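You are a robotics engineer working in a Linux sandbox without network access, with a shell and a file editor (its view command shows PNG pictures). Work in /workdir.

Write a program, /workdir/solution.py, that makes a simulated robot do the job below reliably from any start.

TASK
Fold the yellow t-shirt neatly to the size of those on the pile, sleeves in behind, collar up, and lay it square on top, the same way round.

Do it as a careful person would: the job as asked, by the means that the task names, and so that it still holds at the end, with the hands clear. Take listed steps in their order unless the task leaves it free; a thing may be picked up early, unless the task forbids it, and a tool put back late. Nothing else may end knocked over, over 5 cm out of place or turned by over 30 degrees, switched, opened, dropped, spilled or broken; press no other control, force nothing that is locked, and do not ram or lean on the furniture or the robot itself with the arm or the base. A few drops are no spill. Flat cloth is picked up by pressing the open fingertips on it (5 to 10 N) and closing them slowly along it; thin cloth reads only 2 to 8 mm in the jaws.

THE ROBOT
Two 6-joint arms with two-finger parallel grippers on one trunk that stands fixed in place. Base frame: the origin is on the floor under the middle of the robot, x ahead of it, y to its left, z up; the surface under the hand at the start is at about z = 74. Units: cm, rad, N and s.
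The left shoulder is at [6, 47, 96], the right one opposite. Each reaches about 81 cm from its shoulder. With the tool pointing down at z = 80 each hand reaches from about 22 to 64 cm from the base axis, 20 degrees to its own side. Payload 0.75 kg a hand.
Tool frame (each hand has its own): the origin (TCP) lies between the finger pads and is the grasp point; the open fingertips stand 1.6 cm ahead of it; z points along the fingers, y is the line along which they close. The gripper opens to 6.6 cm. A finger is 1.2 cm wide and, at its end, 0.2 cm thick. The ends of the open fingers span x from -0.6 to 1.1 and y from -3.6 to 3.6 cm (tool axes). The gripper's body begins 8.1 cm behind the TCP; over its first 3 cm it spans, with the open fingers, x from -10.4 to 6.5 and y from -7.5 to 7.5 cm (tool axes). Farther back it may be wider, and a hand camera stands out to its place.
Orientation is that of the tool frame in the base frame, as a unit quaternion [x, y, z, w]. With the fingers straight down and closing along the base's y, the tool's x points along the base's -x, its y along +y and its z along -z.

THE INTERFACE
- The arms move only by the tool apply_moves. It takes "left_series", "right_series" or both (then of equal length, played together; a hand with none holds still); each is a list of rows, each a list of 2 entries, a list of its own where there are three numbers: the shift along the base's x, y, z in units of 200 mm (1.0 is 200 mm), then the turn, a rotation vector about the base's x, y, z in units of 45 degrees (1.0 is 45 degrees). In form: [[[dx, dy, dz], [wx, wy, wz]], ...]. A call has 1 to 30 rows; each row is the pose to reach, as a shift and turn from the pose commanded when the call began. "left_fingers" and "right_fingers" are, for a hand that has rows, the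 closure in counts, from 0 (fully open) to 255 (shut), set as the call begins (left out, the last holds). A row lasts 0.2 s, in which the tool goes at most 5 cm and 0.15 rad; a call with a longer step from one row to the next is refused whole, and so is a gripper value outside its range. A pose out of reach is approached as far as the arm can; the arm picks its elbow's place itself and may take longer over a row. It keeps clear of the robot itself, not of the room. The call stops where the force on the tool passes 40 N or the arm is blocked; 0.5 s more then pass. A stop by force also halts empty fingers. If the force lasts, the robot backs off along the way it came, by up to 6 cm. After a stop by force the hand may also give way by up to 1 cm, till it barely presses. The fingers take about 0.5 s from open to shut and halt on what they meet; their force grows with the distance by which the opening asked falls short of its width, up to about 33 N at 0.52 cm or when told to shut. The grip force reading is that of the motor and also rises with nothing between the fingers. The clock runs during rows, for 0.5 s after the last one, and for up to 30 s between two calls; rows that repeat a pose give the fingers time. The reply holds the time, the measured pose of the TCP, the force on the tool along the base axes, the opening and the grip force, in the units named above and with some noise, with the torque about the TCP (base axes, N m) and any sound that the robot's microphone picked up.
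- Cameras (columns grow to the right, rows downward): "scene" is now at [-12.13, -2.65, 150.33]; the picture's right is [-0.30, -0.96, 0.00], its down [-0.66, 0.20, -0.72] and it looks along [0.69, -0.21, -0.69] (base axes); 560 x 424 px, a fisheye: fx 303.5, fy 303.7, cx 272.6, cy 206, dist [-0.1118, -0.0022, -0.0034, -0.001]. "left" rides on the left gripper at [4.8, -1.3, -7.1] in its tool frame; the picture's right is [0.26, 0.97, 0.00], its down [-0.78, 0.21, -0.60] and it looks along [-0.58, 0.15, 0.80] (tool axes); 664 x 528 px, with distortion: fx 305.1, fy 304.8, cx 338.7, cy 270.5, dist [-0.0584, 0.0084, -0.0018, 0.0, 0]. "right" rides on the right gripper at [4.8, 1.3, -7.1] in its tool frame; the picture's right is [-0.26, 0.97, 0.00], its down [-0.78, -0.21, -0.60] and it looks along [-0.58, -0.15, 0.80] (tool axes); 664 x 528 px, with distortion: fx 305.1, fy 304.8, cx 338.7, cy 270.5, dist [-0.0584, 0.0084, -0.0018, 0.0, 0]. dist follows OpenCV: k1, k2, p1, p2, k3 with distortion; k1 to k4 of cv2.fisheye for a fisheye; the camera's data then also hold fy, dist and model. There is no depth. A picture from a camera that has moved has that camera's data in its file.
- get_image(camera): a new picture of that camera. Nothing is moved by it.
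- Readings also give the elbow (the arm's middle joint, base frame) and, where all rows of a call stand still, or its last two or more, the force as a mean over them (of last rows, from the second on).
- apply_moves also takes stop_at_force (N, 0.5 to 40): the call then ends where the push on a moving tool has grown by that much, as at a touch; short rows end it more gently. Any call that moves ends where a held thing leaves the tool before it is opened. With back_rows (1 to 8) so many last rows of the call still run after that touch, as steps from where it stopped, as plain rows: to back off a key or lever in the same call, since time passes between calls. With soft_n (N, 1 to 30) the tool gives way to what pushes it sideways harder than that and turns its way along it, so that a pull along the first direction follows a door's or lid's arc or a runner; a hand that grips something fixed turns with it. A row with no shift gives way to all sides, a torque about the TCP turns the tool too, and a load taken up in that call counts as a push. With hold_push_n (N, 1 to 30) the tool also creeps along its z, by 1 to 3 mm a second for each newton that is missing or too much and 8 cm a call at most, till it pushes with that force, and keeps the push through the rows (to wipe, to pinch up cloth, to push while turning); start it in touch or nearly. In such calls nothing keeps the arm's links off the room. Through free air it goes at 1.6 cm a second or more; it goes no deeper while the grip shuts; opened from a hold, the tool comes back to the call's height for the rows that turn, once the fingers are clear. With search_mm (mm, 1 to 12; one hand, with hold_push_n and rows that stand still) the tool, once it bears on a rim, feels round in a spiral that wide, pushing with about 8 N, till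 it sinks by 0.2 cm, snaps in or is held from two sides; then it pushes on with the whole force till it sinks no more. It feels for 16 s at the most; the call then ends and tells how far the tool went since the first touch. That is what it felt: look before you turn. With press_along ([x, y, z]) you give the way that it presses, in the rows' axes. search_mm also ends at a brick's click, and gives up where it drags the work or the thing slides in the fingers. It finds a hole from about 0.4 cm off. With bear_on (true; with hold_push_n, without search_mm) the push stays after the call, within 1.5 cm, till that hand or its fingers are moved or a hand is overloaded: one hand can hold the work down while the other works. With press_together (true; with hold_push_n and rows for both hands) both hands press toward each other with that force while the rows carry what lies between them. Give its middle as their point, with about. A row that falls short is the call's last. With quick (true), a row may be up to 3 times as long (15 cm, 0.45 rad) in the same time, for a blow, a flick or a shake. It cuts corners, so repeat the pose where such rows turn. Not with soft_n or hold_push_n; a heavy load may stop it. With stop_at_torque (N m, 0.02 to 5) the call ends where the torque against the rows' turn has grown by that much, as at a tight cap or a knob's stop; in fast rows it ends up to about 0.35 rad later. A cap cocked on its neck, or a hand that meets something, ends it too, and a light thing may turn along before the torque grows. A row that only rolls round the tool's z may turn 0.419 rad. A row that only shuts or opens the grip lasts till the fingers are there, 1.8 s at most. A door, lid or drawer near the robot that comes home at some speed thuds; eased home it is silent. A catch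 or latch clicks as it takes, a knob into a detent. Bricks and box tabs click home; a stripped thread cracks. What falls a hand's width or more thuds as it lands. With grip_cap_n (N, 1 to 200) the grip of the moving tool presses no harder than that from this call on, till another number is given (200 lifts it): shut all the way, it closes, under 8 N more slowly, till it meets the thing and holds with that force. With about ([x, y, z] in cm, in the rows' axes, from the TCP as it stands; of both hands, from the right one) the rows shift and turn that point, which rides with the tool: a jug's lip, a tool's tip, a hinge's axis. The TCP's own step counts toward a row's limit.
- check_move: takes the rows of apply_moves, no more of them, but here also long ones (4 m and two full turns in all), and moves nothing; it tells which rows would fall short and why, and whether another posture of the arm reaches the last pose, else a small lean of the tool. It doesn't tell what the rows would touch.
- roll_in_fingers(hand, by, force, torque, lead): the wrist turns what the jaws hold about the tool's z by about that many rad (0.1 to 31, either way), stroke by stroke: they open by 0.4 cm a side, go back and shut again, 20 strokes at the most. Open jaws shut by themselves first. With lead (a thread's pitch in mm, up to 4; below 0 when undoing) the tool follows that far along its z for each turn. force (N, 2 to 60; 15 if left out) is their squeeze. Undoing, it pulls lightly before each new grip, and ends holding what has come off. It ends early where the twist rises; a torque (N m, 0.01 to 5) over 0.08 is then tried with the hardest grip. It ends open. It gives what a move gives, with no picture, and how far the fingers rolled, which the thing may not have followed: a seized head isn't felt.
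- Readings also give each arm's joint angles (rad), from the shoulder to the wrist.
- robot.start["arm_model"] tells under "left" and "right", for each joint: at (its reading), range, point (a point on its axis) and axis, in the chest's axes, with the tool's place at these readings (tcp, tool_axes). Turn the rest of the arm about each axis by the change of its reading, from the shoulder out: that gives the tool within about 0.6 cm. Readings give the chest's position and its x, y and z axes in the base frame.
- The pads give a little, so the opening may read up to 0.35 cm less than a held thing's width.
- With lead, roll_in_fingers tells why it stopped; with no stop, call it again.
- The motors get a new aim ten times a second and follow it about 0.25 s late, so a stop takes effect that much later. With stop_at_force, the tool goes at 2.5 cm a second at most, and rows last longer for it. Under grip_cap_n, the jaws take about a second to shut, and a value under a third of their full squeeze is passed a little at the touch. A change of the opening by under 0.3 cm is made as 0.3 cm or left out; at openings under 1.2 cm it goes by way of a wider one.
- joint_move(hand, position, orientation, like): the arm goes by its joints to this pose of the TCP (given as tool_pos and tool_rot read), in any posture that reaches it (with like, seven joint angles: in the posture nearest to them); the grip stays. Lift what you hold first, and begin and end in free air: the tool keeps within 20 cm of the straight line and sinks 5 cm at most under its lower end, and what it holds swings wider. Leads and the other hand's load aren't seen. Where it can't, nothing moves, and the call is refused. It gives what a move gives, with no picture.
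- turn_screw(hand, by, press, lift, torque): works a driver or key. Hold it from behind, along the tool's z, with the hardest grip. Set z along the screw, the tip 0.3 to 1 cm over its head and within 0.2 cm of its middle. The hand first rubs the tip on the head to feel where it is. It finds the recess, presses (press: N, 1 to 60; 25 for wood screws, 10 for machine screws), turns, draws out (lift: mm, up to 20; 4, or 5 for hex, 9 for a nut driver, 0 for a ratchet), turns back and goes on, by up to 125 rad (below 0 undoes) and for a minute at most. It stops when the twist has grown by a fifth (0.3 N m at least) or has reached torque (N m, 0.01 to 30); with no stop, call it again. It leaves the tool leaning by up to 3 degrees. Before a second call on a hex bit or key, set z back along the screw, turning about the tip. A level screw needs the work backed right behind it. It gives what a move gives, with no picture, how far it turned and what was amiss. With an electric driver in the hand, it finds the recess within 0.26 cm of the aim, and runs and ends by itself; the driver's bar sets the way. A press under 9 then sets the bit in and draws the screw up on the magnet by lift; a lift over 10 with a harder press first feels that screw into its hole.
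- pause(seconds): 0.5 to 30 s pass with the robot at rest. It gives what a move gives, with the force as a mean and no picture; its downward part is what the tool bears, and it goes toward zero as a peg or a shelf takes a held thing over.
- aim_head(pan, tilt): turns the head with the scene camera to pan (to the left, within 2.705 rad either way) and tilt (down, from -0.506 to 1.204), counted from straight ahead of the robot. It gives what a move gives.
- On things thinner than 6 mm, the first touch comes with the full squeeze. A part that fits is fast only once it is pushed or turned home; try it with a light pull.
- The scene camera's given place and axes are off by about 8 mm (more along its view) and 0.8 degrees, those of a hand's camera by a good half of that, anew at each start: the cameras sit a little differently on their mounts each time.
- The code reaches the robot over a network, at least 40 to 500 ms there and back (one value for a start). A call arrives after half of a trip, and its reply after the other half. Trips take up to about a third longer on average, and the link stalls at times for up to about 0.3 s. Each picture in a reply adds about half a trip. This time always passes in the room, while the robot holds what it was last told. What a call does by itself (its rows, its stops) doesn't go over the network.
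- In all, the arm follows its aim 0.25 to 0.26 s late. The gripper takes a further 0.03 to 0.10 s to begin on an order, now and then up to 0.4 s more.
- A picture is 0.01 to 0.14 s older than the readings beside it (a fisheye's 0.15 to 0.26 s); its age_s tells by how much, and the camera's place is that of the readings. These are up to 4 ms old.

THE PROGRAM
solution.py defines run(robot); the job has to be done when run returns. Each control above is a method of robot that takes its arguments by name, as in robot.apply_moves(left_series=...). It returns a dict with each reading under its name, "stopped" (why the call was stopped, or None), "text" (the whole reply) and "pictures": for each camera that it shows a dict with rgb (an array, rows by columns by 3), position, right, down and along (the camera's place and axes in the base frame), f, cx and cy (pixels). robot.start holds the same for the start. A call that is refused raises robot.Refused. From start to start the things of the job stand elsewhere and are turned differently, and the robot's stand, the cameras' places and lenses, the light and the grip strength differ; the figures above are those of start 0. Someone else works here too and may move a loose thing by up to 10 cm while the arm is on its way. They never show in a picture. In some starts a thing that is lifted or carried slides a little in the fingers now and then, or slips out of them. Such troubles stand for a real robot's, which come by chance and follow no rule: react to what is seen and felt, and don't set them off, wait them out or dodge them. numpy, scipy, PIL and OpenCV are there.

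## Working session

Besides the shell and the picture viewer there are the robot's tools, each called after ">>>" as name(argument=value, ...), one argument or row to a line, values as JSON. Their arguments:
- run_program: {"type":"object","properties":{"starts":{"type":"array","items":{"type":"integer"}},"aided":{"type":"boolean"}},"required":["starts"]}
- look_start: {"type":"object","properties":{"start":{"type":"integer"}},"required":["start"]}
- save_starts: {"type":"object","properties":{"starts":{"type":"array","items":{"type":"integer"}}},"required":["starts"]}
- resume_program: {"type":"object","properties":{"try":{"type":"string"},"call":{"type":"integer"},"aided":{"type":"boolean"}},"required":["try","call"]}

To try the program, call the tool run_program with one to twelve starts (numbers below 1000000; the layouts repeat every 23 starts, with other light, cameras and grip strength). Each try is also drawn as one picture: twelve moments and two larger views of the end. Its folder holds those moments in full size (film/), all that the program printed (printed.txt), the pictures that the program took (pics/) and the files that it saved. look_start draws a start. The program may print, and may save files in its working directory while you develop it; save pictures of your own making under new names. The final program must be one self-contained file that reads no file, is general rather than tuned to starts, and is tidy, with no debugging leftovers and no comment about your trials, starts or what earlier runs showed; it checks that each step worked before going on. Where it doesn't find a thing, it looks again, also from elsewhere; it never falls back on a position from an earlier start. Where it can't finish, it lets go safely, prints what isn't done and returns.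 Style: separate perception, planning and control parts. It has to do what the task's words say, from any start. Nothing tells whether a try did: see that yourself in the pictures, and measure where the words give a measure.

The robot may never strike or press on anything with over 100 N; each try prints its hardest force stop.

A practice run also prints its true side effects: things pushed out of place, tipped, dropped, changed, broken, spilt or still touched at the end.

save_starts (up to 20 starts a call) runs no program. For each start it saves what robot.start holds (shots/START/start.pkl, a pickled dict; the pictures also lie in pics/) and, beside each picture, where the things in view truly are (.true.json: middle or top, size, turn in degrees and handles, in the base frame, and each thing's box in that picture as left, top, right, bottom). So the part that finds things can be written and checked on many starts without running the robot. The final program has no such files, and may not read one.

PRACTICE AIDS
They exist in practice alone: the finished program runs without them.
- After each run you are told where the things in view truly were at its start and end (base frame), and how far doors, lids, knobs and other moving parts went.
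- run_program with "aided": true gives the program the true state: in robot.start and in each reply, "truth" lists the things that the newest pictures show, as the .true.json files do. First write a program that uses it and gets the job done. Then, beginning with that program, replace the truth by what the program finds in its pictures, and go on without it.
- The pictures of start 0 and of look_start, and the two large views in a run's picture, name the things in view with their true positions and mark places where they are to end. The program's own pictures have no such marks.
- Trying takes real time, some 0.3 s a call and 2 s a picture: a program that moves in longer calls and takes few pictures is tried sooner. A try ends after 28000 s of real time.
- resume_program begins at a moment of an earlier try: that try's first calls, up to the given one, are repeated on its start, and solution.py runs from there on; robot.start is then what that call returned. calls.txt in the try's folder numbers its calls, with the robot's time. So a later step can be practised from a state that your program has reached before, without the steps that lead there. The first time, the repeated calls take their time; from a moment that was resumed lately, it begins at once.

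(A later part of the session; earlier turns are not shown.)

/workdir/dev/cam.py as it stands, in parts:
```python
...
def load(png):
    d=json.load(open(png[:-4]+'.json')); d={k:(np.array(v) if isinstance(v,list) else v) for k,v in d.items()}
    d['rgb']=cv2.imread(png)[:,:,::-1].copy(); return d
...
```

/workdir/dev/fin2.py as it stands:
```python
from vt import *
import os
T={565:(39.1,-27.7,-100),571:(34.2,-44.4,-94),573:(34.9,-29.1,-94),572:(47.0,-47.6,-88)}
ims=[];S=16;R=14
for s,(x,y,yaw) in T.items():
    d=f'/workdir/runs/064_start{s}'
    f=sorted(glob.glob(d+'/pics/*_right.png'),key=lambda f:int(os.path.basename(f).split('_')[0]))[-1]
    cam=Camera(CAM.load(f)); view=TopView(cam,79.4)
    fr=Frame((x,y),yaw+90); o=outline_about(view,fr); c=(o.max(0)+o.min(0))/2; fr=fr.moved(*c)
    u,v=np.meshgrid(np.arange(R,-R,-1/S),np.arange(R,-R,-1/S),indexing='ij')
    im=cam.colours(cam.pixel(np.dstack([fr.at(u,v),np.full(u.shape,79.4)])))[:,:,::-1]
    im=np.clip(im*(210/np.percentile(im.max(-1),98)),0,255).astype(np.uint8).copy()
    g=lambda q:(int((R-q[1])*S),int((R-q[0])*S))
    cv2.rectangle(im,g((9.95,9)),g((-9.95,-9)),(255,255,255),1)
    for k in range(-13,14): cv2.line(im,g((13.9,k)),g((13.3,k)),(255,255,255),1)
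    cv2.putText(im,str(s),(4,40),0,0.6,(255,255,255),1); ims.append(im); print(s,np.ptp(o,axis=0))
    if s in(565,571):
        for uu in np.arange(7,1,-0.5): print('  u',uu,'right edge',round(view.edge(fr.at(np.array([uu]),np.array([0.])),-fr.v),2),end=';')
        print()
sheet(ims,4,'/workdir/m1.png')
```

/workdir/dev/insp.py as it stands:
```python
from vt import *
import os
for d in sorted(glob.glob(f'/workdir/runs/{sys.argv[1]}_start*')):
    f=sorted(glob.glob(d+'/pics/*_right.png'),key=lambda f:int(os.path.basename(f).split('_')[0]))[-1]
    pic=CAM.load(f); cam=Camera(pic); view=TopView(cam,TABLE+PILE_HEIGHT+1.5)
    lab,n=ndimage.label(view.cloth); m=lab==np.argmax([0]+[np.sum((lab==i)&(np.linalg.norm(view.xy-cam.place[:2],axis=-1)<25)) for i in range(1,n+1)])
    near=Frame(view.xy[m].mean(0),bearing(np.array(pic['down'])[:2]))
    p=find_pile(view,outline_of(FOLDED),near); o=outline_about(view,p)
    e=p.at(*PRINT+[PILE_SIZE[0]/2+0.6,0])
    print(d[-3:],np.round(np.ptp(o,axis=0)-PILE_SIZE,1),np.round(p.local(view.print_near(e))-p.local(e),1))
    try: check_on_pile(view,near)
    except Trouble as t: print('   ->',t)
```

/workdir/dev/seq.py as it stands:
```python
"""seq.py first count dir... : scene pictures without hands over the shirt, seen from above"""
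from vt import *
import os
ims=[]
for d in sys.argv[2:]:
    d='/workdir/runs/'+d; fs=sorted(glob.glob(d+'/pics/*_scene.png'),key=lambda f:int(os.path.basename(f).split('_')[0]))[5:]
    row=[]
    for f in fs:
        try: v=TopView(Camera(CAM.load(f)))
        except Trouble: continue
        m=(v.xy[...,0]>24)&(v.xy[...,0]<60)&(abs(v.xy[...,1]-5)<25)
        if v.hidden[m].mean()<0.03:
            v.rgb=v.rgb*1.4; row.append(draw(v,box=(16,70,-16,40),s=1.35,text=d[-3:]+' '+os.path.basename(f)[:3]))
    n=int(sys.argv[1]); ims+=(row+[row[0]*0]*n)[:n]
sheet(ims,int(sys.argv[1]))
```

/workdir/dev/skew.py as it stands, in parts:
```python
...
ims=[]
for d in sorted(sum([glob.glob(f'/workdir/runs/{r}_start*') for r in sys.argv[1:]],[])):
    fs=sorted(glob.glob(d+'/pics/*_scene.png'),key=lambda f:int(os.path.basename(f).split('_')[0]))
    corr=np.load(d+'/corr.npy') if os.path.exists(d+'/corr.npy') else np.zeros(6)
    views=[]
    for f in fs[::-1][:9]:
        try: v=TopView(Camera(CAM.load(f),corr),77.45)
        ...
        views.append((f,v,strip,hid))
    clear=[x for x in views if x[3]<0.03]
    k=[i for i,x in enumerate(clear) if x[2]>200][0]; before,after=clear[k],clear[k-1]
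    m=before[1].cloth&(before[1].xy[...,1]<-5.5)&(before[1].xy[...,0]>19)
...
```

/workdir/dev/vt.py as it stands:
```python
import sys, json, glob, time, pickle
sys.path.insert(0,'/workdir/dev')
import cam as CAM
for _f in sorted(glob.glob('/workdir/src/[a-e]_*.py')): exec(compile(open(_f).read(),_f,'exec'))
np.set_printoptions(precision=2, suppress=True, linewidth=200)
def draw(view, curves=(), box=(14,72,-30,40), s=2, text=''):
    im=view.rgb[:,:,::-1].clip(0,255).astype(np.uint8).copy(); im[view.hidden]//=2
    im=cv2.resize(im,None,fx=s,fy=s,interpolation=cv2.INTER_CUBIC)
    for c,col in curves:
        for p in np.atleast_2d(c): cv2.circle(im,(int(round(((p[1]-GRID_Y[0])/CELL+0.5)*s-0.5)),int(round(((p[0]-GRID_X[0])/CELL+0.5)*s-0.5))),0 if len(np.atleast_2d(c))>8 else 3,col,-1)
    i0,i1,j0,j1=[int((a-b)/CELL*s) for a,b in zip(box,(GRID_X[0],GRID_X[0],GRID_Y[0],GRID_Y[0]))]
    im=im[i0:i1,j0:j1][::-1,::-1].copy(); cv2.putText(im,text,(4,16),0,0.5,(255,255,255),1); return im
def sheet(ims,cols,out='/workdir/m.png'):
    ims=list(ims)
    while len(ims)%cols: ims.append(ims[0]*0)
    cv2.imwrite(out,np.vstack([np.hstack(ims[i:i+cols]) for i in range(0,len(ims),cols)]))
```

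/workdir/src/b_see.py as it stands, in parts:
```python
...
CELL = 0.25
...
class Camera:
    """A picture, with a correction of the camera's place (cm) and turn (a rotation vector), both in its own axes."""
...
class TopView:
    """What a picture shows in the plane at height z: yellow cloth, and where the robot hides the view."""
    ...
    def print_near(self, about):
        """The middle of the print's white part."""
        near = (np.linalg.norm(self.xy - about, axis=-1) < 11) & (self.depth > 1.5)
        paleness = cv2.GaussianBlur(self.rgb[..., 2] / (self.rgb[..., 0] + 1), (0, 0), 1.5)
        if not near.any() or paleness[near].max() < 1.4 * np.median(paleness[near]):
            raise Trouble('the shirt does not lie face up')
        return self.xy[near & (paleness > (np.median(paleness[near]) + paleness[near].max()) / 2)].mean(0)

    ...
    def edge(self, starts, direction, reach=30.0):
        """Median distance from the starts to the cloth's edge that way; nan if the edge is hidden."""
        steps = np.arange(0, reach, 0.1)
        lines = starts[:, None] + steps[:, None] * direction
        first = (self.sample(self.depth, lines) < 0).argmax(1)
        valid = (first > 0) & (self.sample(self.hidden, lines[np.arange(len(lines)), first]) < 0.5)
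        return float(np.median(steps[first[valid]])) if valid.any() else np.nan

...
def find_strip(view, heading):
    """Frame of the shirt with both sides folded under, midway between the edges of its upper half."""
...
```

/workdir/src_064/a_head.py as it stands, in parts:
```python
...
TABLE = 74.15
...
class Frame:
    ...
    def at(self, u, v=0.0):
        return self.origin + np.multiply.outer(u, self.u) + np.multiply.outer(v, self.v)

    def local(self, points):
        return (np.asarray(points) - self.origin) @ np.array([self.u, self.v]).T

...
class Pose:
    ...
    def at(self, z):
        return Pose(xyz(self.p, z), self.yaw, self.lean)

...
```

```bash
cd /workdir && sed -i 's/fs\[::-1\]\[:9\]/fs[::-1][:12]/; s/x\[2\]>200/x[2]>120/; s/x\[3\]<0.03/x[3]<0.045/' dev/skew.py && sed -i 's/    k=\[i for/    if not any(x[2]>120 for x in clear): print(d,[(round(x[2]),round(x[3],2)) for x in views]); continue\n    k=[i for/' dev/skew.py && python dev/skew.py 054 064; python - <<'E'
import cv2,numpy as np
d='/workdir/runs/055_start556/pics/'
cv2.imwrite('/workdir/m.png',np.hstack([cv2.resize(cv2.imread(d+f'{n}_scene.png')[60:300,200:440],None,fx=2,fy=2,interpolation=cv2.INTER_CUBIC) for n in (123,126,129)]))
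E
```

```text
/workdir/runs/054_start551 [(0, np.float64(0.05)), (0, np.float64(0.05)), (0, np.float64(0.05)), (397, np.float64(0.32)), (546, np.float64(0.05)), (546, np.float64(0.05)), (546, np.float64(0.05)), (549, np.float64(0.05)), (363, np.float64(0.46)), (721, np.float64(0.05)), (400, np.float64(0.47)), (714, np.float64(0.23))]
054 552 collar [9.73 0.69 1.  ] seam v 0.6 print [-2.73 -0.99] shoulders 11.3 -9.2 mid 1.0 
054 553 collar [10.15  0.52  7.  ] seam v 0.0 print [-2.73 -0.14] shoulders 10.1 -9.2 mid 0.5 
054 554 collar [11.07  0.3  -6.  ] seam v 0.7 print [-2.41  0.13] shoulders 11.1 -7.3 mid 1.9 
054 555 collar [ 9.85  1.24 -1.  ] seam v 1.3 print [-2.67 -0.01] shoulders 10.2 -7.9 mid 1.2 
054 556 collar [12.22 -0.68  0.  ] seam v -0.7 print [-1.58 -0.98] shoulders 11.3 -8.3 mid 1.5 
054 557 collar [11.71 -1.54  4.  ] seam v -1.8 print [-2.08 -1.49] shoulders 10.8 -9.2 mid 0.8 
054 558 collar [11.52 -1.15 -9.  ] seam v -0.5 print [-2.24 -0.6 ] shoulders 9.7 -9.5 mid 0.1 
054 560 collar [11.88 -0.46  0.  ] seam v -0.5 print [-1.92 -0.76] shoulders 9.8 -10.0 mid -0.1 
054 561 collar [ 9.78 -0.25 -3.  ] seam v -0.0 print [-1.58 -0.98] shoulders 9.4 -9.6 mid -0.1 
054 562 collar [11.54  0.14  8.  ] seam v -0.4 print [-1.62 -0.76] shoulders 9.4 -9.7 mid -0.2 
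054 582 collar [11.61 -0.06 -5.  ] seam v 0.3 print [-2.16 -0.47] shoulders 10.3 -8.8 mid 0.8 
064 563 collar [11.78 -1.32  4.  ] seam v -1.6 print [-1.71 -1.27] shoulders 10.5 -9.9 mid 0.3 
064 564 collar [11.35  0.9  11.  ] seam v 0.1 print [-1.75 -0.69] shoulders 10.8 -9.5 mid 0.7 
064 565 collar [9.72 2.69 6.  ] seam v 2.3 print [-2.26 -0.  ] shoulders 10.2 -8.6 mid 0.8 
064 566 collar [ 9.28 -0.7  -1.  ] seam v -0.6 print [-2.13 -0.8 ] shoulders 9.4 -9.1 mid 0.2 
064 567 collar [10.51  2.2   1.  ] seam v 2.1 print [-2.55  0.43] shoulders 10.7 -8.0 mid 1.4 
064 568 collar [11.49 -1.49 -8.  ] seam v -0.9 print [-2.28 -1.18] shoulders 9.3 -9.8 mid -0.2 
064 569 collar [11.24 -1.15  4.  ] seam v -1.4 print [-2.55 -1.09] shoulders 10.5 -9.2 mid 0.6 
064 570 collar [ 9.64 -0.02  4.  ] seam v -0.3 print [-2.31 -1.16] shoulders 9.2 -8.1 mid 0.6 
064 571 collar [11.85  1.13  9.  ] seam v 0.5 print [-2.19 -0.03] shoulders 10.6 -7.9 mid 1.4 
064 572 collar [11.36  0.14  8.  ] seam v -0.4 print [-2.1  -0.76] shoulders 9.6 -9.7 mid -0.0 
064 573 collar [ 9.88 -1.87  1.  ] seam v -1.9 print [-1.51 -1.34] shoulders 9.6 -9.4 mid 0.1 
/workdir/runs/064_start574 [(0, np.float64(0.06)), (0, np.float64(0.06)), (0, np.float64(0.06)), (419, np.float64(0.3)), (560, np.float64(0.06)), (559, np.float64(0.06)), (560, np.float64(0.06)), (563, np.float64(0.06)), (377, np.float64(0.45)), (722, np.float64(0.06)), (391, np.float64(0.47)), (723, np.float64(0.22))]
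```

View /workdir/m.png

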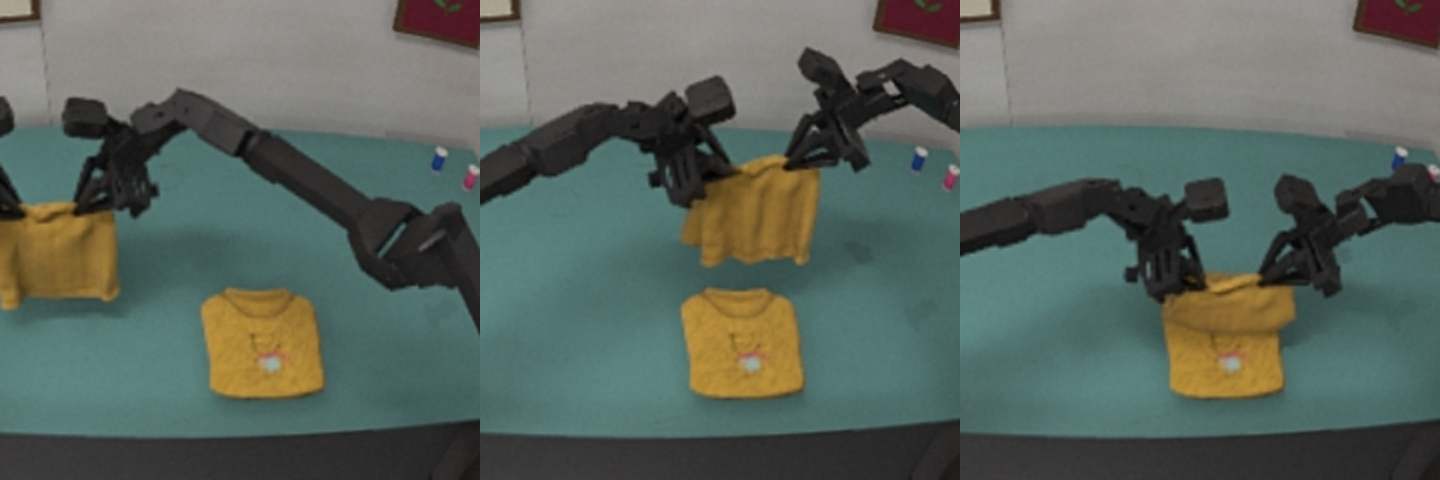

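```bash
cd /workdir && cmp solution.py runs/064_start563/solution.py && echo "same build"; ls runs | grep -E "start(57[5-9]|58[0-9])$"
```

```text
same build
054_start582
```

>>> run_program(
  starts=[575,576,577,578,579,580,581,583,584,585,586,587],
  aided=false,
)

```text
start 575: the program ran to its end; ended at 235 s after 121 calls; force stops 0; side effects: none; picture: runs/065_start575/film.png
truly, at the start (base frame, cm): yellow t-shirt middle [50.6, -11.0, 74.2], its own corners (two of the hem, then the upper outer ends) [[30.1, -26.1, 74.2], [30.1, 4.1, 74.3], [60.7, 12.0, 74.3], [60.7, -34.0, 74.3]], the middle of its top edge [68.6, -11.0, 74.2], 100% lying open; folded yellow t-shirt middle [45.3, -44.9, 77.0], turned -90.0 degrees; folded yellow t-shirt middle [45.9, -45.5, 75.0], turned -93.0 degrees
truly, at the end (base frame, cm): yellow t-shirt middle [43.8, -44.3, 79.4], its own corners (two of the hem, then the upper outer ends) [[48.8, -40.9, 78.9], [48.0, -48.6, 79.2], [50.8, -41.1, 78.9], [49.8, -44.2, 78.2]], the middle of its top edge [54.9, -42.9, 78.1], 31% lying open; folded yellow t-shirt middle [44.8, -44.9, 77.0], turned -88.0 degrees; folded yellow t-shirt middle [45.4, -43.2, 75.0], turned -84.0 degrees

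start 576: the program ran to its end; ended at 261 s after 136 calls; force stops 0; side effects: none; picture: runs/065_start576/film.png
truly, at the start (base frame, cm): yellow t-shirt middle [40.6, -6.0, 74.2], its own corners (two of the hem, then the upper outer ends) [[20.1, -21.1, 74.2], [20.1, 9.1, 74.3], [50.7, 17.0, 74.3], [50.7, -29.0, 74.3]], the middle of its top edge [58.6, -6.0, 74.2], 100% lying open; folded yellow t-shirt middle [33.6, -38.9, 77.0], turned -92.0 degrees; folded yellow t-shirt middle [34.1, -39.6, 75.0], turned -95.0 degrees
truly, at the end (base frame, cm): yellow t-shirt middle [32.7, -39.8, 79.5], its own corners (two of the hem, then the upper outer ends) [[40.6, -34.6, 79.2], [38.4, -44.8, 79.3], [39.4, -36.9, 80.2], [37.3, -43.3, 78.4]], the middle of its top edge [42.9, -41.0, 77.9], 29% lying open; folded yellow t-shirt middle [32.8, -39.1, 77.0], turned -95.0 degrees; folded yellow t-shirt middle [33.5, -38.5, 75.0], turned -94.0 degrees

start 577: the program ran to its end; ended at 175 s after 101 calls; force stops 0; side effects: none; picture: runs/065_start577/film.png
truly, at the start (base frame, cm): yellow t-shirt middle [50.6, 9.0, 74.2], its own corners (two of the hem, then the upper outer ends) [[30.1, -6.1, 74.2], [30.1, 24.1, 74.3], [60.7, 32.0, 74.3], [60.7, -14.0, 74.3]], the middle of its top edge [68.6, 9.0, 74.2], 100% lying open; folded yellow t-shirt middle [44.1, -27.0, 77.0], turned -72.0 degrees; folded yellow t-shirt middle [44.8, -27.1, 75.0], turned -74.0 degrees
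truly, at the end (base frame, cm): yellow t-shirt middle [43.9, -27.9, 79.6], its own corners (two of the hem, then the upper outer ends) [[49.6, -22.3, 78.6], [49.2, -32.5, 79.6], [47.6, -20.5, 79.9], [51.2, -28.2, 78.2]], the middle of its top edge [53.7, -23.4, 78.1], 28% lying open; folded yellow t-shirt middle [44.8, -28.1, 77.0], turned -67.0 degrees; folded yellow t-shirt middle [45.1, -26.9, 75.0], turned -67.0 degrees

start 578: the program ran to its end; ended at 210 s after 122 calls; force stops 0; side effects: none; picture: runs/065_start578/film.png
truly, at the start (base frame, cm): yellow t-shirt middle [45.6, -6.0, 74.2], its own corners (two of the hem, then the upper outer ends) [[25.1, -21.1, 74.2], [25.1, 9.1, 74.3], [55.7, 17.0, 74.3], [55.7, -29.0, 74.3]], the middle of its top edge [63.6, -6.0, 74.2], 100% lying open; folded yellow t-shirt middle [41.4, -41.6, 77.0], turned -72.0 degrees; folded yellow t-shirt middle [42.2, -41.7, 75.0], turned -75.0 degrees
truly, at the end (base frame, cm): yellow t-shirt middle [39.6, -41.6, 79.4], its own corners (two of the hem, then the upper outer ends) [[43.9, -35.1, 78.9], [47.3, -45.7, 78.3], [45.6, -38.3, 79.0], [46.6, -40.4, 78.2]], the middle of its top edge [50.2, -39.9, 78.2], 30% lying open; folded yellow t-shirt middle [40.5, -41.0, 77.0], turned -73.0 degrees; folded yellow t-shirt middle [40.7, -39.8, 75.0], turned -73.0 degrees

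start 579: the program ran to its end; ended at 206 s after 121 calls; force stops 0; side effects: none; picture: runs/065_start579/film.png
truly, at the start (base frame, cm): yellow t-shirt middle [45.6, -6.0, 74.2], its own corners (two of the hem, then the upper outer ends) [[25.1, -21.1, 74.2], [25.1, 9.1, 74.3], [55.7, 17.0, 74.3], [55.7, -29.0, 74.3]], the middle of its top edge [63.6, -6.0, 74.2], 100% lying open; folded yellow t-shirt middle [35.7, -41.7, 77.0], turned -95.0 degrees; folded yellow t-shirt middle [36.2, -42.4, 75.0], turned -97.0 degrees
truly, at the end (base frame, cm): yellow t-shirt middle [34.5, -42.0, 79.3], its own corners (two of the hem, then the upper outer ends) [[42.2, -36.9, 78.7], [41.2, -49.1, 78.5], [41.3, -39.8, 79.5], [39.2, -43.7, 78.6]], the middle of its top edge [45.0, -42.8, 78.1], 31% lying open; folded yellow t-shirt middle [35.3, -41.7, 77.0], turned -92.0 degrees; folded yellow t-shirt middle [35.9, -41.1, 75.0], turned -91.0 degrees

start 580: the program ran to its end; ended at 204 s after 108 calls; force stops 0; side effects: none; picture: runs/065_start580/film.png
truly, at the start (base frame, cm): yellow t-shirt middle [45.6, 9.0, 74.2], its own corners (two of the hem, then the upper outer ends) [[25.1, -6.1, 74.2], [25.1, 24.1, 74.3], [55.7, 32.0, 74.3], [55.7, -14.0, 74.3]], the middle of its top edge [63.6, 9.0, 74.2], 100% lying open; folded yellow t-shirt middle [39.4, -26.5, 77.0], turned -60.0 degrees; folded yellow t-shirt middle [40.1, -26.8, 75.0], turned -63.0 degrees
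truly, at the end (base frame, cm): yellow t-shirt middle [39.0, -28.0, 79.5], its own corners (two of the hem, then the upper outer ends) [[42.4, -22.4, 78.6], [46.2, -30.8, 79.5], [44.1, -23.1, 79.3], [43.9, -28.3, 79.2]], the middle of its top edge [49.0, -24.4, 78.2], 30% lying open; folded yellow t-shirt middle [39.6, -27.5, 77.0], turned -68.0 degrees; folded yellow t-shirt middle [39.8, -26.4, 75.0], turned -67.0 degrees

start 581: the program ran to its end; ended at 201 s after 111 calls; force stops 0; side effects: none; picture: runs/065_start581/film.png
truly, at the start (base frame, cm): yellow t-shirt middle [45.6, 4.0, 74.2], its own corners (two of the hem, then the upper outer ends) [[25.1, -11.1, 74.2], [25.1, 19.1, 74.3], [55.7, 27.0, 74.3], [55.7, -19.0, 74.3]], the middle of its top edge [63.6, 4.0, 74.2], 100% lying open; folded yellow t-shirt middle [36.8, -29.3, 77.0], turned -95.0 degrees; folded yellow t-shirt middle [37.2, -30.0, 75.0], turned -98.0 degrees
truly, at the end (base frame, cm): yellow t-shirt middle [35.8, -29.5, 79.4], its own corners (two of the hem, then the upper outer ends) [[43.7, -24.4, 78.8], [39.5, -37.0, 78.7], [43.4, -27.7, 79.0], [39.4, -31.0, 78.3]], the middle of its top edge [46.5, -30.5, 78.1], 31% lying open; folded yellow t-shirt middle [36.4, -29.5, 77.0], turned -97.0 degrees; folded yellow t-shirt middle [37.1, -28.7, 75.0], turned -95.0 degrees

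start 583: the program ran to its end; ended at 208 s after 110 calls; force stops 0; side effects: none; picture: runs/065_start583/film.png
truly, at the start (base frame, cm): yellow t-shirt middle [50.5, 13.2, 74.2], its own corners (two of the hem, then the upper outer ends) [[30.0, -1.9, 74.2], [29.9, 28.2, 74.2], [60.5, 36.3, 74.3], [60.7, -9.8, 74.3]], the middle of its top edge [68.5, 13.3, 74.2], 100% lying open; folded yellow t-shirt middle [49.7, -25.7, 77.0], turned -83.0 degrees; folded yellow t-shirt middle [50.4, -26.0, 75.0], turned -86.0 degrees
truly, at the end (base frame, cm): yellow t-shirt middle [47.7, -27.4, 79.5], its own corners (two of the hem, then the upper outer ends) [[53.1, -21.6, 78.2], [53.9, -31.3, 78.5], [54.7, -22.8, 78.7], [54.4, -31.2, 78.6]], the middle of its top edge [58.2, -26.7, 78.1], 28% lying open; folded yellow t-shirt middle [48.1, -27.6, 77.0], turned -86.0 degrees; folded yellow t-shirt middle [49.0, -26.4, 75.0], turned -85.0 degrees

start 584: the program ran to its end; ended at 323 s after 172 calls; force stops 0; side effects: none; picture: runs/065_start584/film.png
truly, at the start (base frame, cm): yellow t-shirt middle [45.6, 4.0, 74.2], its own corners (two of the hem, then the upper outer ends) [[25.1, -11.1, 74.2], [25.1, 19.1, 74.3], [55.7, 27.0, 74.3], [55.7, -19.0, 74.3]], the middle of its top edge [63.6, 4.0, 74.2], 100% lying open; folded yellow t-shirt middle [39.4, -30.7, 77.0], turned -120.0 degrees; folded yellow t-shirt middle [39.0, -31.4, 75.0], turned -122.0 degrees
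truly, at the end (base frame, cm): yellow t-shirt middle [36.8, -31.4, 79.5], its own corners (two of the hem, then the upper outer ends) [[43.4, -22.7, 79.0], [36.6, -41.0, 79.6], [44.0, -31.3, 79.0], [42.4, -33.9, 78.2]], the middle of its top edge [46.5, -36.7, 78.2], 32% lying open; folded yellow t-shirt middle [38.2, -31.7, 77.0], turned -115.0 degrees; folded yellow t-shirt middle [38.4, -31.3, 75.0], turned -116.0 degrees

start 585: the program ran to its end; ended at 215 s after 109 calls; force stops 0; side effects: none; picture: runs/065_start585/film.png
truly, at the start (base frame, cm): yellow t-shirt middle [41.4, 14.4, 74.2], its own corners (two of the hem, then the upper outer ends) [[20.1, 0.5, 74.2], [21.8, 30.5, 74.2], [52.8, 36.8, 74.3], [50.2, -9.2, 74.3]], the middle of its top edge [59.4, 13.4, 74.2], 100% lying open; folded yellow t-shirt middle [34.7, -26.8, 77.0], turned -81.0 degrees; folded yellow t-shirt middle [35.4, -27.0, 75.0], turned -83.0 degrees
truly, at the end (base frame, cm): yellow t-shirt middle [34.3, -27.6, 79.3], its own corners (two of the hem, then the upper outer ends) [[38.4, -20.8, 79.3], [39.9, -28.7, 78.7], [40.9, -23.1, 78.9], [41.0, -27.3, 78.9]], the middle of its top edge [45.5, -26.6, 77.5], 30% lying open; folded yellow t-shirt middle [35.0, -27.8, 77.0], turned -80.0 degrees; folded yellow t-shirt middle [35.4, -26.7, 75.0], turned -80.0 degrees

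start 586: the program ran to its end; ended at 273 s after 163 calls; force stops 0; side effects: none; picture: runs/065_start586/film.png
truly, at the start (base frame, cm): yellow t-shirt middle [40.0, 14.1, 74.2], its own corners (two of the hem, then the upper outer ends) [[18.9, -0.1, 74.2], [20.1, 29.9, 74.3], [51.0, 36.7, 74.3], [49.2, -9.3, 74.3]], the middle of its top edge [58.0, 13.4, 74.2], 100% lying open; folded yellow t-shirt middle [31.2, -26.0, 77.0], turned -78.0 degrees; folded yellow t-shirt middle [31.9, -26.2, 75.0], turned -81.0 degrees
truly, at the end (base frame, cm): yellow t-shirt middle [29.7, -26.0, 79.4], its own corners (two of the hem, then the upper outer ends) [[36.6, -20.6, 78.8], [37.1, -29.9, 78.5], [36.4, -23.2, 79.0], [34.8, -25.9, 78.4]], the middle of its top edge [40.3, -25.6, 78.2], 30% lying open; folded yellow t-shirt middle [30.6, -25.5, 77.0], turned -85.0 degrees; folded yellow t-shirt middle [31.7, -24.4, 75.0], turned -85.0 degrees

start 587: the program ran to its end; ended at 225 s after 123 calls; force stops 0; side effects: none; picture: runs/065_start587/film.png
truly, at the start (base frame, cm): yellow t-shirt middle [45.6, -11.0, 74.2], its own corners (two of the hem, then the upper outer ends) [[25.1, -26.1, 74.2], [25.1, 4.1, 74.3], [55.7, 12.0, 74.3], [55.7, -34.0, 74.3]], the middle of its top edge [63.6, -11.0, 74.2], 100% lying open; folded yellow t-shirt middle [35.1, -45.9, 77.0], turned -90.0 degrees; folded yellow t-shirt middle [35.7, -46.5, 75.0], turned -93.0 degrees
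truly, at the end (base frame, cm): yellow t-shirt middle [34.6, -45.4, 79.6], its own corners (two of the hem, then the upper outer ends) [[40.6, -40.3, 78.5], [39.1, -48.2, 78.4], [42.0, -40.7, 79.1], [40.0, -49.3, 78.2]], the middle of its top edge [45.7, -45.4, 78.1], 27% lying open; folded yellow t-shirt middle [35.8, -45.4, 77.0], turned -87.0 degrees; folded yellow t-shirt middle [36.6, -44.5, 75.0], turned -87.0 degrees
```

```bash
cd /workdir && python dev/fin.py 065; python dev/insp.py 065; for d in runs/065_*; do [ -s $d/printed.txt ] && echo "${d: -3}: $(cat $d/printed.txt)"; done; true
```

```text
575 [2.3 0.2] [0.4 0.2]
576 [-0.3 -0.3] [ 0.1 -0.2]
577 [ 1.5 -0.3] [-0.3  0.6]
578 [1.1 0.8] [-0.  -0.4]
579 [2.  1.5] [-0.5  0.2]
580 [0.9 0.7] [ 0.  -0.2]
581 [1.1 1.1] [-0.4  0.1]
583 [1.1 0.3] [-0.2 -0.5]
584 [1.2 2.3] [-0.4 -0.1]
585 [ 2.5 -0. ] [-0.5 -1.2]
586 [1.2 1.1] [-0.7 -0.6]
587 [ 0.8 -0.8] [0.1 0.1]
```

View /workdir/m.png

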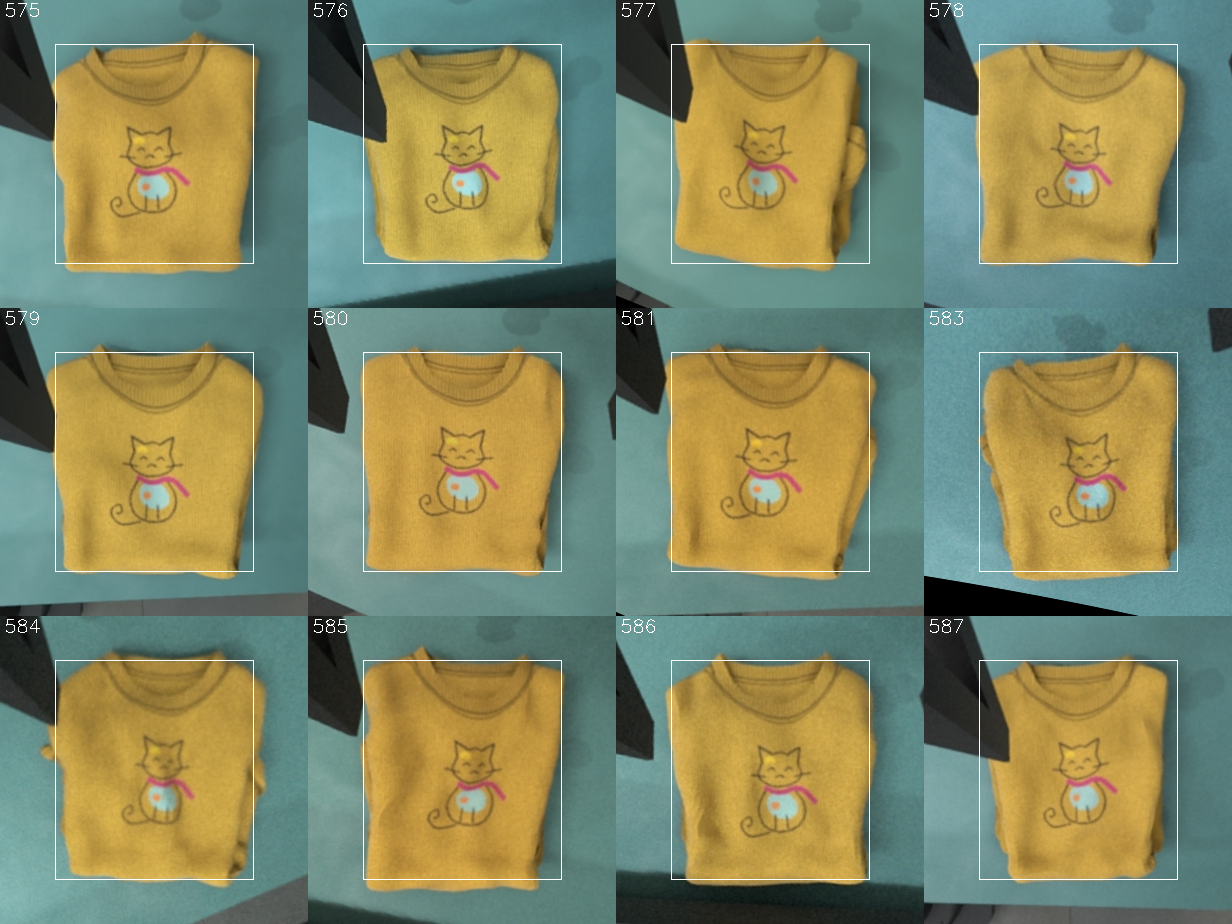

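```bash
cd /workdir && python dev/seq.py 7 065_start584 065_start586 065_start577 && cp m.png m2.png; for s in 584 586; do awk '{printf "%s:%.1f%s ", $1,$2-p,substr($4,1,1)=="g"?"G":""; p=$2}' runs/065_start$s/calls.txt | cut -c1-1500; echo; echo; done; sed -i 's/^T={.*/T=eval(sys.argv[2])/; s#runs/064_start{s}#runs/{sys.argv[1]}_start{s}#; /if s in/,/print()/d' dev/fin2.py; python dev/fin2.py 065 "{577:(44.8,-28.1,-67),584:(38.2,-31.7,-115),581:(36.4,-29.5,-97),583:(48.1,-27.6,-86)}"
```

```text
1:1.5 2:3.5 3:0.2G 4:2.2 5:0.2G 6:1.8 7:0.2G 8:2.4 9:0.2G 10:3.1 11:0.2G 12:3.7 13:0.2G 14:1.8 15:1.9 16:1.8 17:1.6 18:1.3 19:1.0 20:1.3 21:1.7 22:1.9 23:1.7 24:1.7 25:4.3 26:2.5 27:2.7 28:2.7 29:2.5 30:1.5 31:0.2G 32:2.1 33:2.6 34:3.3 35:2.6 36:2.7 37:2.7 38:2.6 39:1.5 40:0.2G 41:2.0 42:2.5 43:3.4 44:2.5 45:2.7 46:2.7 47:2.5 48:1.6 49:0.2G 50:2.2 51:2.5 52:3.3 53:2.5 54:2.7 55:2.7 56:2.5 57:1.5 58:1.4 59:1.7 60:3.9 61:0.2G 62:4.5 63:0.1G 64:2.4 65:2.0 66:1.2 67:2.0 68:2.0 69:2.1 70:3.0 71:2.1 72:2.5 73:2.3 74:2.5 75:1.3 76:0.2G 77:1.4 78:2.5 79:2.5 80:2.3 81:2.6 82:1.3 83:0.2G 84:1.4 85:2.5 86:2.5 87:2.3 88:2.5 89:1.4 90:0.2G 91:1.4 92:2.5 93:2.5 94:2.3 95:2.5 96:1.3 97:0.9 98:1.7 99:5.3 100:1.3 101:0.2G 102:4.9 103:0.2G 104:1.7 105:1.9 106:0.9 107:2.7 108:1.4 109:1.5 110:1.8 111:1.4 112:1.7 113:4.7 114:0.2G 115:3.0 116:1.9 117:1.0 118:1.0 119:1.6 120:1.4 121:1.5 122:1.7 123:2.1 124:0.2G 125:3.2 126:1.8 127:0.8 128:1.2 129:1.0 130:1.1 131:1.7 132:2.1 133:0.2G 134:3.2 135:0.2G 136:4.7 137:0.2G 138:1.9 139:1.8 140:1.4 141:2.4 142:2.4 143:2.3 144:1.7 145:2.1 146:2.2 147:1.4 148:1.5 149:5.3 150:1.5 151:0.2G 152:3.8 153:1.8 154:0.9 155:1.1 156:1.3 157:1.3 158:1.3 159:1.7 160:2.5 161:0.2G 162:3.6 163:1.7 164:0.9 165:1.1 166:1.3 167:1.2 168:1.7 169:2.4 170:0.2G 171:3.6 172:0.2G 


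1:1.2 2:3.5 3:0.1G 4:2.0 5:0.1G 6:1.7 7:0.0G 8:2.3 9:0.1G 10:2.9 11:0.0G 12:4.2 13:0.0G 14:1.7 15:1.8 16:1.5 17:1.2 18:1.3 19:1.4 20:3.2 21:0.1G 22:4.2 23:0.0G 24:1.7 25:1.8 26:1.2 27:1.6 28:4.0 29:2.4 30:2.8 31:2.6 32:2.4 33:1.4 34:0.1G 35:1.4 36:1.6 37:3.8 38:0.1G 39:3.7 40:0.1G 41:1.7 42:1.8 43:1.0 44:1.8 45:1.9 46:2.1 47:3.0 48:2.0 49:2.2 50:2.2 51:2.4 52:1.2 53:0.1G 54:1.3 55:1.6 56:5.3 57:1.2 58:0.0G 59:4.9 60:0.1G 61:2.2 62:1.8 63:1.4 64:2.6 65:1.2 66:1.4 67:1.6 68:1.3 69:1.6 70:3.6 71:0.1G 72:5.5 73:2.0 74:1.5 75:0.8 76:1.0 77:1.2 78:1.2 79:1.2 80:1.2 81:1.6 82:2.0 83:0.1G 84:5.1 85:2.1 86:1.6 87:0.8 88:1.0 89:1.2 90:1.2 91:1.2 92:1.2 93:1.6 94:1.7 95:0.1G 96:3.1 97:1.6 98:0.8 99:1.0 100:1.2 101:1.4 102:1.4 103:1.6 104:2.2 105:0.1G 106:2.7 107:0.1G 108:4.3 109:0.1G 110:1.6 111:1.8 112:1.5 113:2.2 114:2.0 115:2.0 116:1.2 117:2.0 118:2.0 119:1.3 120:1.5 121:5.2 122:1.4 123:0.1G 124:3.6 125:1.6 126:0.8 127:1.0 128:1.2 129:1.2 130:1.4 131:1.6 132:2.4 133:0.0G 134:5.3 135:2.2 136:1.6 137:0.8 138:0.9 139:1.0 140:1.6 141:1.8 142:0.1G 143:3.0 144:1.6 145:0.8 146:0.9 147:1.2 148:1.5 149:1.6 150:2.0 151:0.1G 152:5.3 153:2.0 154:1.5 155:0.9 156:1.0 157:1.2 158:1.2 159:1.6 160:2.6 161:0.0G 162:3.7 163:0.1G 


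577 [21.1  17.64]
584 [21.5  20.24]
581 [21.32 19.35]
583 [21.18 18.12]
```

View /workdir/m2.png

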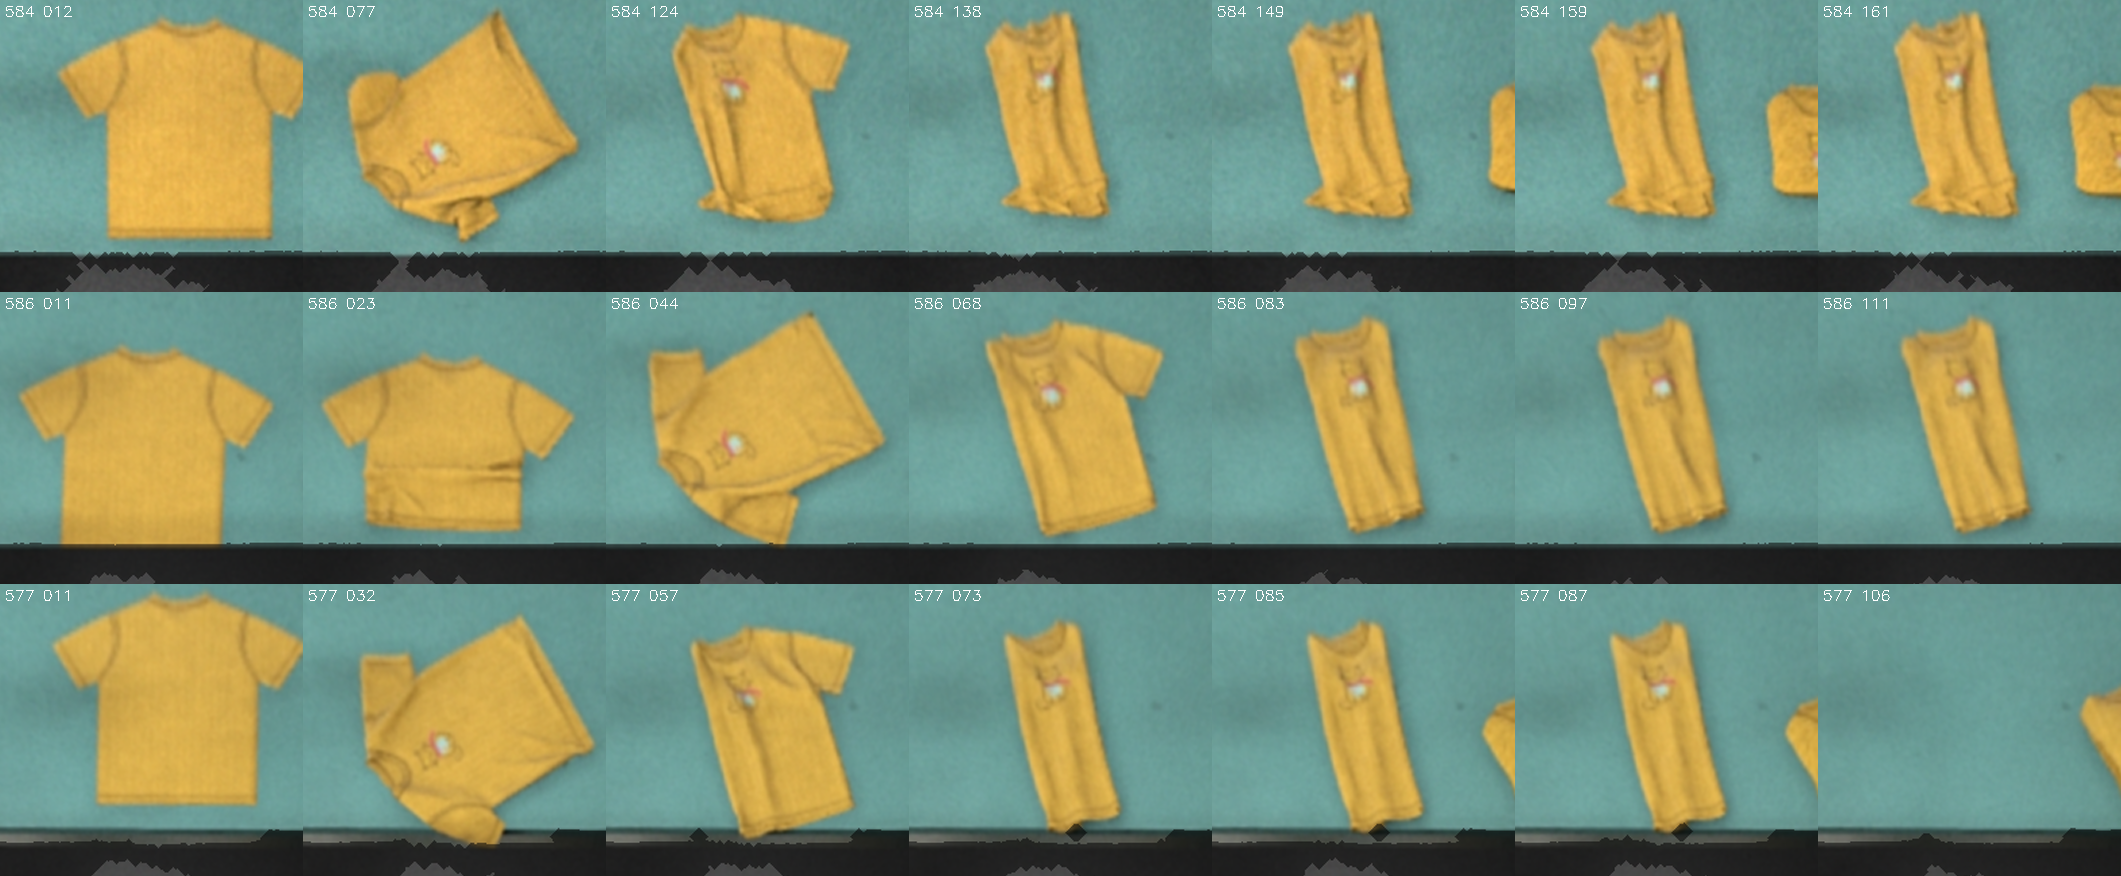

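View /workdir/m1.png

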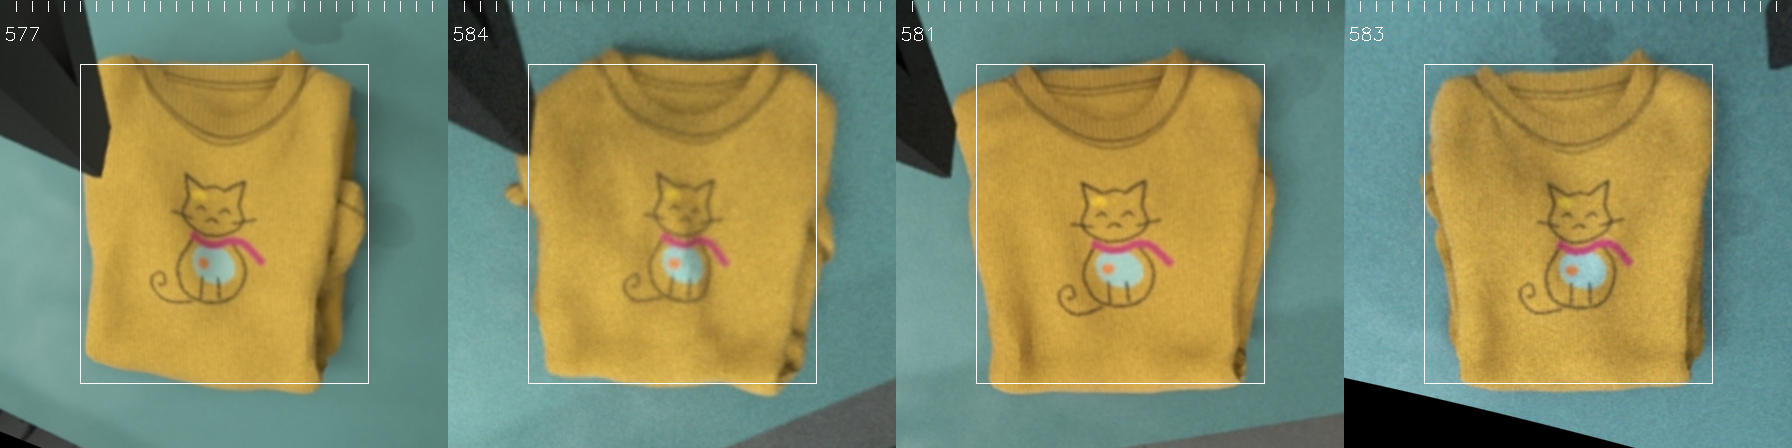

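```bash
cd /workdir && cat > dev/strip.py <<'E'
from vt import *
import os
PEEK={551:.5,552:0,553:.6,554:.6,555:.9,556:2.7,557:0,558:.6,560:.7,561:0,562:0,582:0,563:0,564:.3,565:1.7,566:0,567:0,568:.3,569:0,570:.8,571:1.2,572:0,573:0,574:.4,575:0,576:.3,577:1.9,578:0,579:.2,580:.2,581:1.2,583:.3,584:1.2,585:0,586:0,587:0}
US=[-4,-8,-13,-19,-25,-30,-34]
rows=[]
for d in sorted(sum([glob.glob(f'/workdir/runs/{r}_start*') for r in sys.argv[1:]],[])):
    fs=sorted(glob.glob(d+'/pics/*_scene.png'),key=lambda f:int(os.path.basename(f).split('_')[0]))
    for f in fs[::-1]:
        try: v=TopView(Camera(CAM.load(f)),TABLE+1)
        except Trouble: continue
        if v.cloth[(v.xy[...,1]>2)&(v.xy[...,0]>20)].sum()*CELL**2>120 and v.hidden[(v.xy[...,0]>26)&(v.xy[...,0]<60)&(abs(v.xy[...,1]-12)<15)].mean()<0.1: break
    s=find_strip(v,15); n=int(d[-3:])
    L,R=([v.edge(s.at(u+np.linspace(-1,1,5)),side*s.v) for u in US] for side in (1,-1))
    end=v.edge(s.at(-20,np.linspace(-4,4,5)),-s.u); pr=s.local(v.print_near(s.at(-13.8)))
    rows.append([n,PEEK.get(n,np.nan),*L,*R,20+end,pr[1],s.heading])
A=np.array(rows); np.save('/workdir/dev/strip.npy',A)
print('n peek | L',US,'| R | len print heading')
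for r in A[np.argsort(-A[:,1])][:12]: print('%d %.1f |'%tuple(r[:2]),' '.join('%4.1f'%x for x in r[2:9]),'|',' '.join('%4.1f'%x for x in r[9:16]),'|',' '.join('%4.1f'%x for x in r[16:]))
for name,f in (('mean',np.nanmean),('std ',np.nanstd)): print(name,'   |',' '.join('%4.1f'%x for x in f(A[:,2:9],0)),'|',' '.join('%4.1f'%x for x in f(A[:,9:16],0)),'|',' '.join('%4.1f'%x for x in f(A[:,16:],0)))
ok=~np.isnan(A).any(1); print('corr    |',' '.join('%4.1f'%np.corrcoef(A[ok,1],A[ok,k])[0,1] for k in range(2,A.shape[1])))
print('R34-R8',np.corrcoef(A[ok,1],A[ok,15]-A[ok,10])[0,1],'R30-R8',np.corrcoef(A[ok,1],A[ok,14]-A[ok,10])[0,1],'R30-R13',np.corrcoef(A[ok,1],A[ok,14]-A[ok,11])[0,1])
E
python dev/strip.py 054 064 065
```

```text
n peek | L [-4, -8, -13, -19, -25, -30, -34] | R | len print heading
556 2.7 |  8.6  8.5  8.3  8.5  8.3  7.9  7.5 |  8.4  8.5  8.5  8.5  8.4  8.4  8.5 | 38.5 -1.6 12.5
577 1.9 |  7.1  7.0  7.1  7.1  6.8  6.3  5.6 |  7.1  6.9  7.0  7.0  7.2  7.6  8.0 | 36.6 -0.3 10.9
565 1.7 |  8.3  8.1  7.8  8.0  8.0  7.7  7.0 |  8.5  7.8  7.8  8.0  7.9  7.9  8.0 | 36.9 -0.5 14.0
571 1.2 |  8.1  8.0  7.9  7.8  7.7  7.6  7.1 |  7.9  7.9  7.6  7.8  8.0  8.3  8.4 | 37.6 -0.7 14.3
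581 1.2 |  7.7  7.8  7.7  7.7  7.6  7.4  7.2 |  7.6  8.0  7.7  7.7  7.6  7.7  7.7 | 38.0 -1.0 10.7
584 1.2 |  8.4  8.2  8.0  7.9  7.4  8.0  7.3 |  8.4  8.1  7.8  7.9  8.0  8.4  8.1 | 36.6 -1.3 11.1
555 0.9 |  7.5  7.1  6.9  7.1  7.2  7.3  7.2 |  7.2  7.4  7.1  7.1  7.1  7.6  7.9 | 37.1 -0.8 10.6
570 0.8 |  7.7  7.7  7.5  7.8  8.3  8.3  8.2 |  7.6  7.7  7.6  7.8  7.7  7.6  8.0 | 39.5 -1.1 12.5
560 0.7 |  8.2  8.1  7.8  7.7  7.8  7.7  7.1 |  8.2  8.1  7.7  7.7  7.7  7.9  8.0 | 38.5 -0.5 15.5
558 0.6 |  8.0  7.8  7.7  7.6  7.5  7.4  7.1 |  7.9  7.7  7.5  7.6  7.7  7.7  7.4 | 38.8 -0.7 11.3
554 0.6 |  7.1  6.8  6.7  6.7  6.7  6.7  6.4 |  7.0  7.0  6.7  6.8  6.8  7.0  7.0 | 36.4 -0.3 11.4
553 0.6 |  8.1  7.8  7.5  7.5  7.5  7.4  7.1 |  8.0  7.9  7.6  7.5  7.4  7.6  7.7 | 38.6 -1.1 13.8
mean    |  8.3  8.1  7.8  7.7  7.6  7.4  7.0 |  8.3  8.2  7.8  7.7  7.7  7.7  7.7 | 37.9 -0.8 12.0
std     |  0.6  0.5  0.5  0.4  0.4  0.4  0.5 |  0.6  0.5  0.4  0.4  0.3  0.4  0.5 |  0.8  0.4  1.8
corr    | -0.4 -0.3 -0.2  0.0  0.0  0.1  0.1 -0.4 -0.4 -0.2  0.0  0.1  0.4  0.4 -0.1 -0.1  0.1
R34-R8 0.5604123561104057 R30-R8 0.5941603674887272 R30-R13 0.4334850418892735
```

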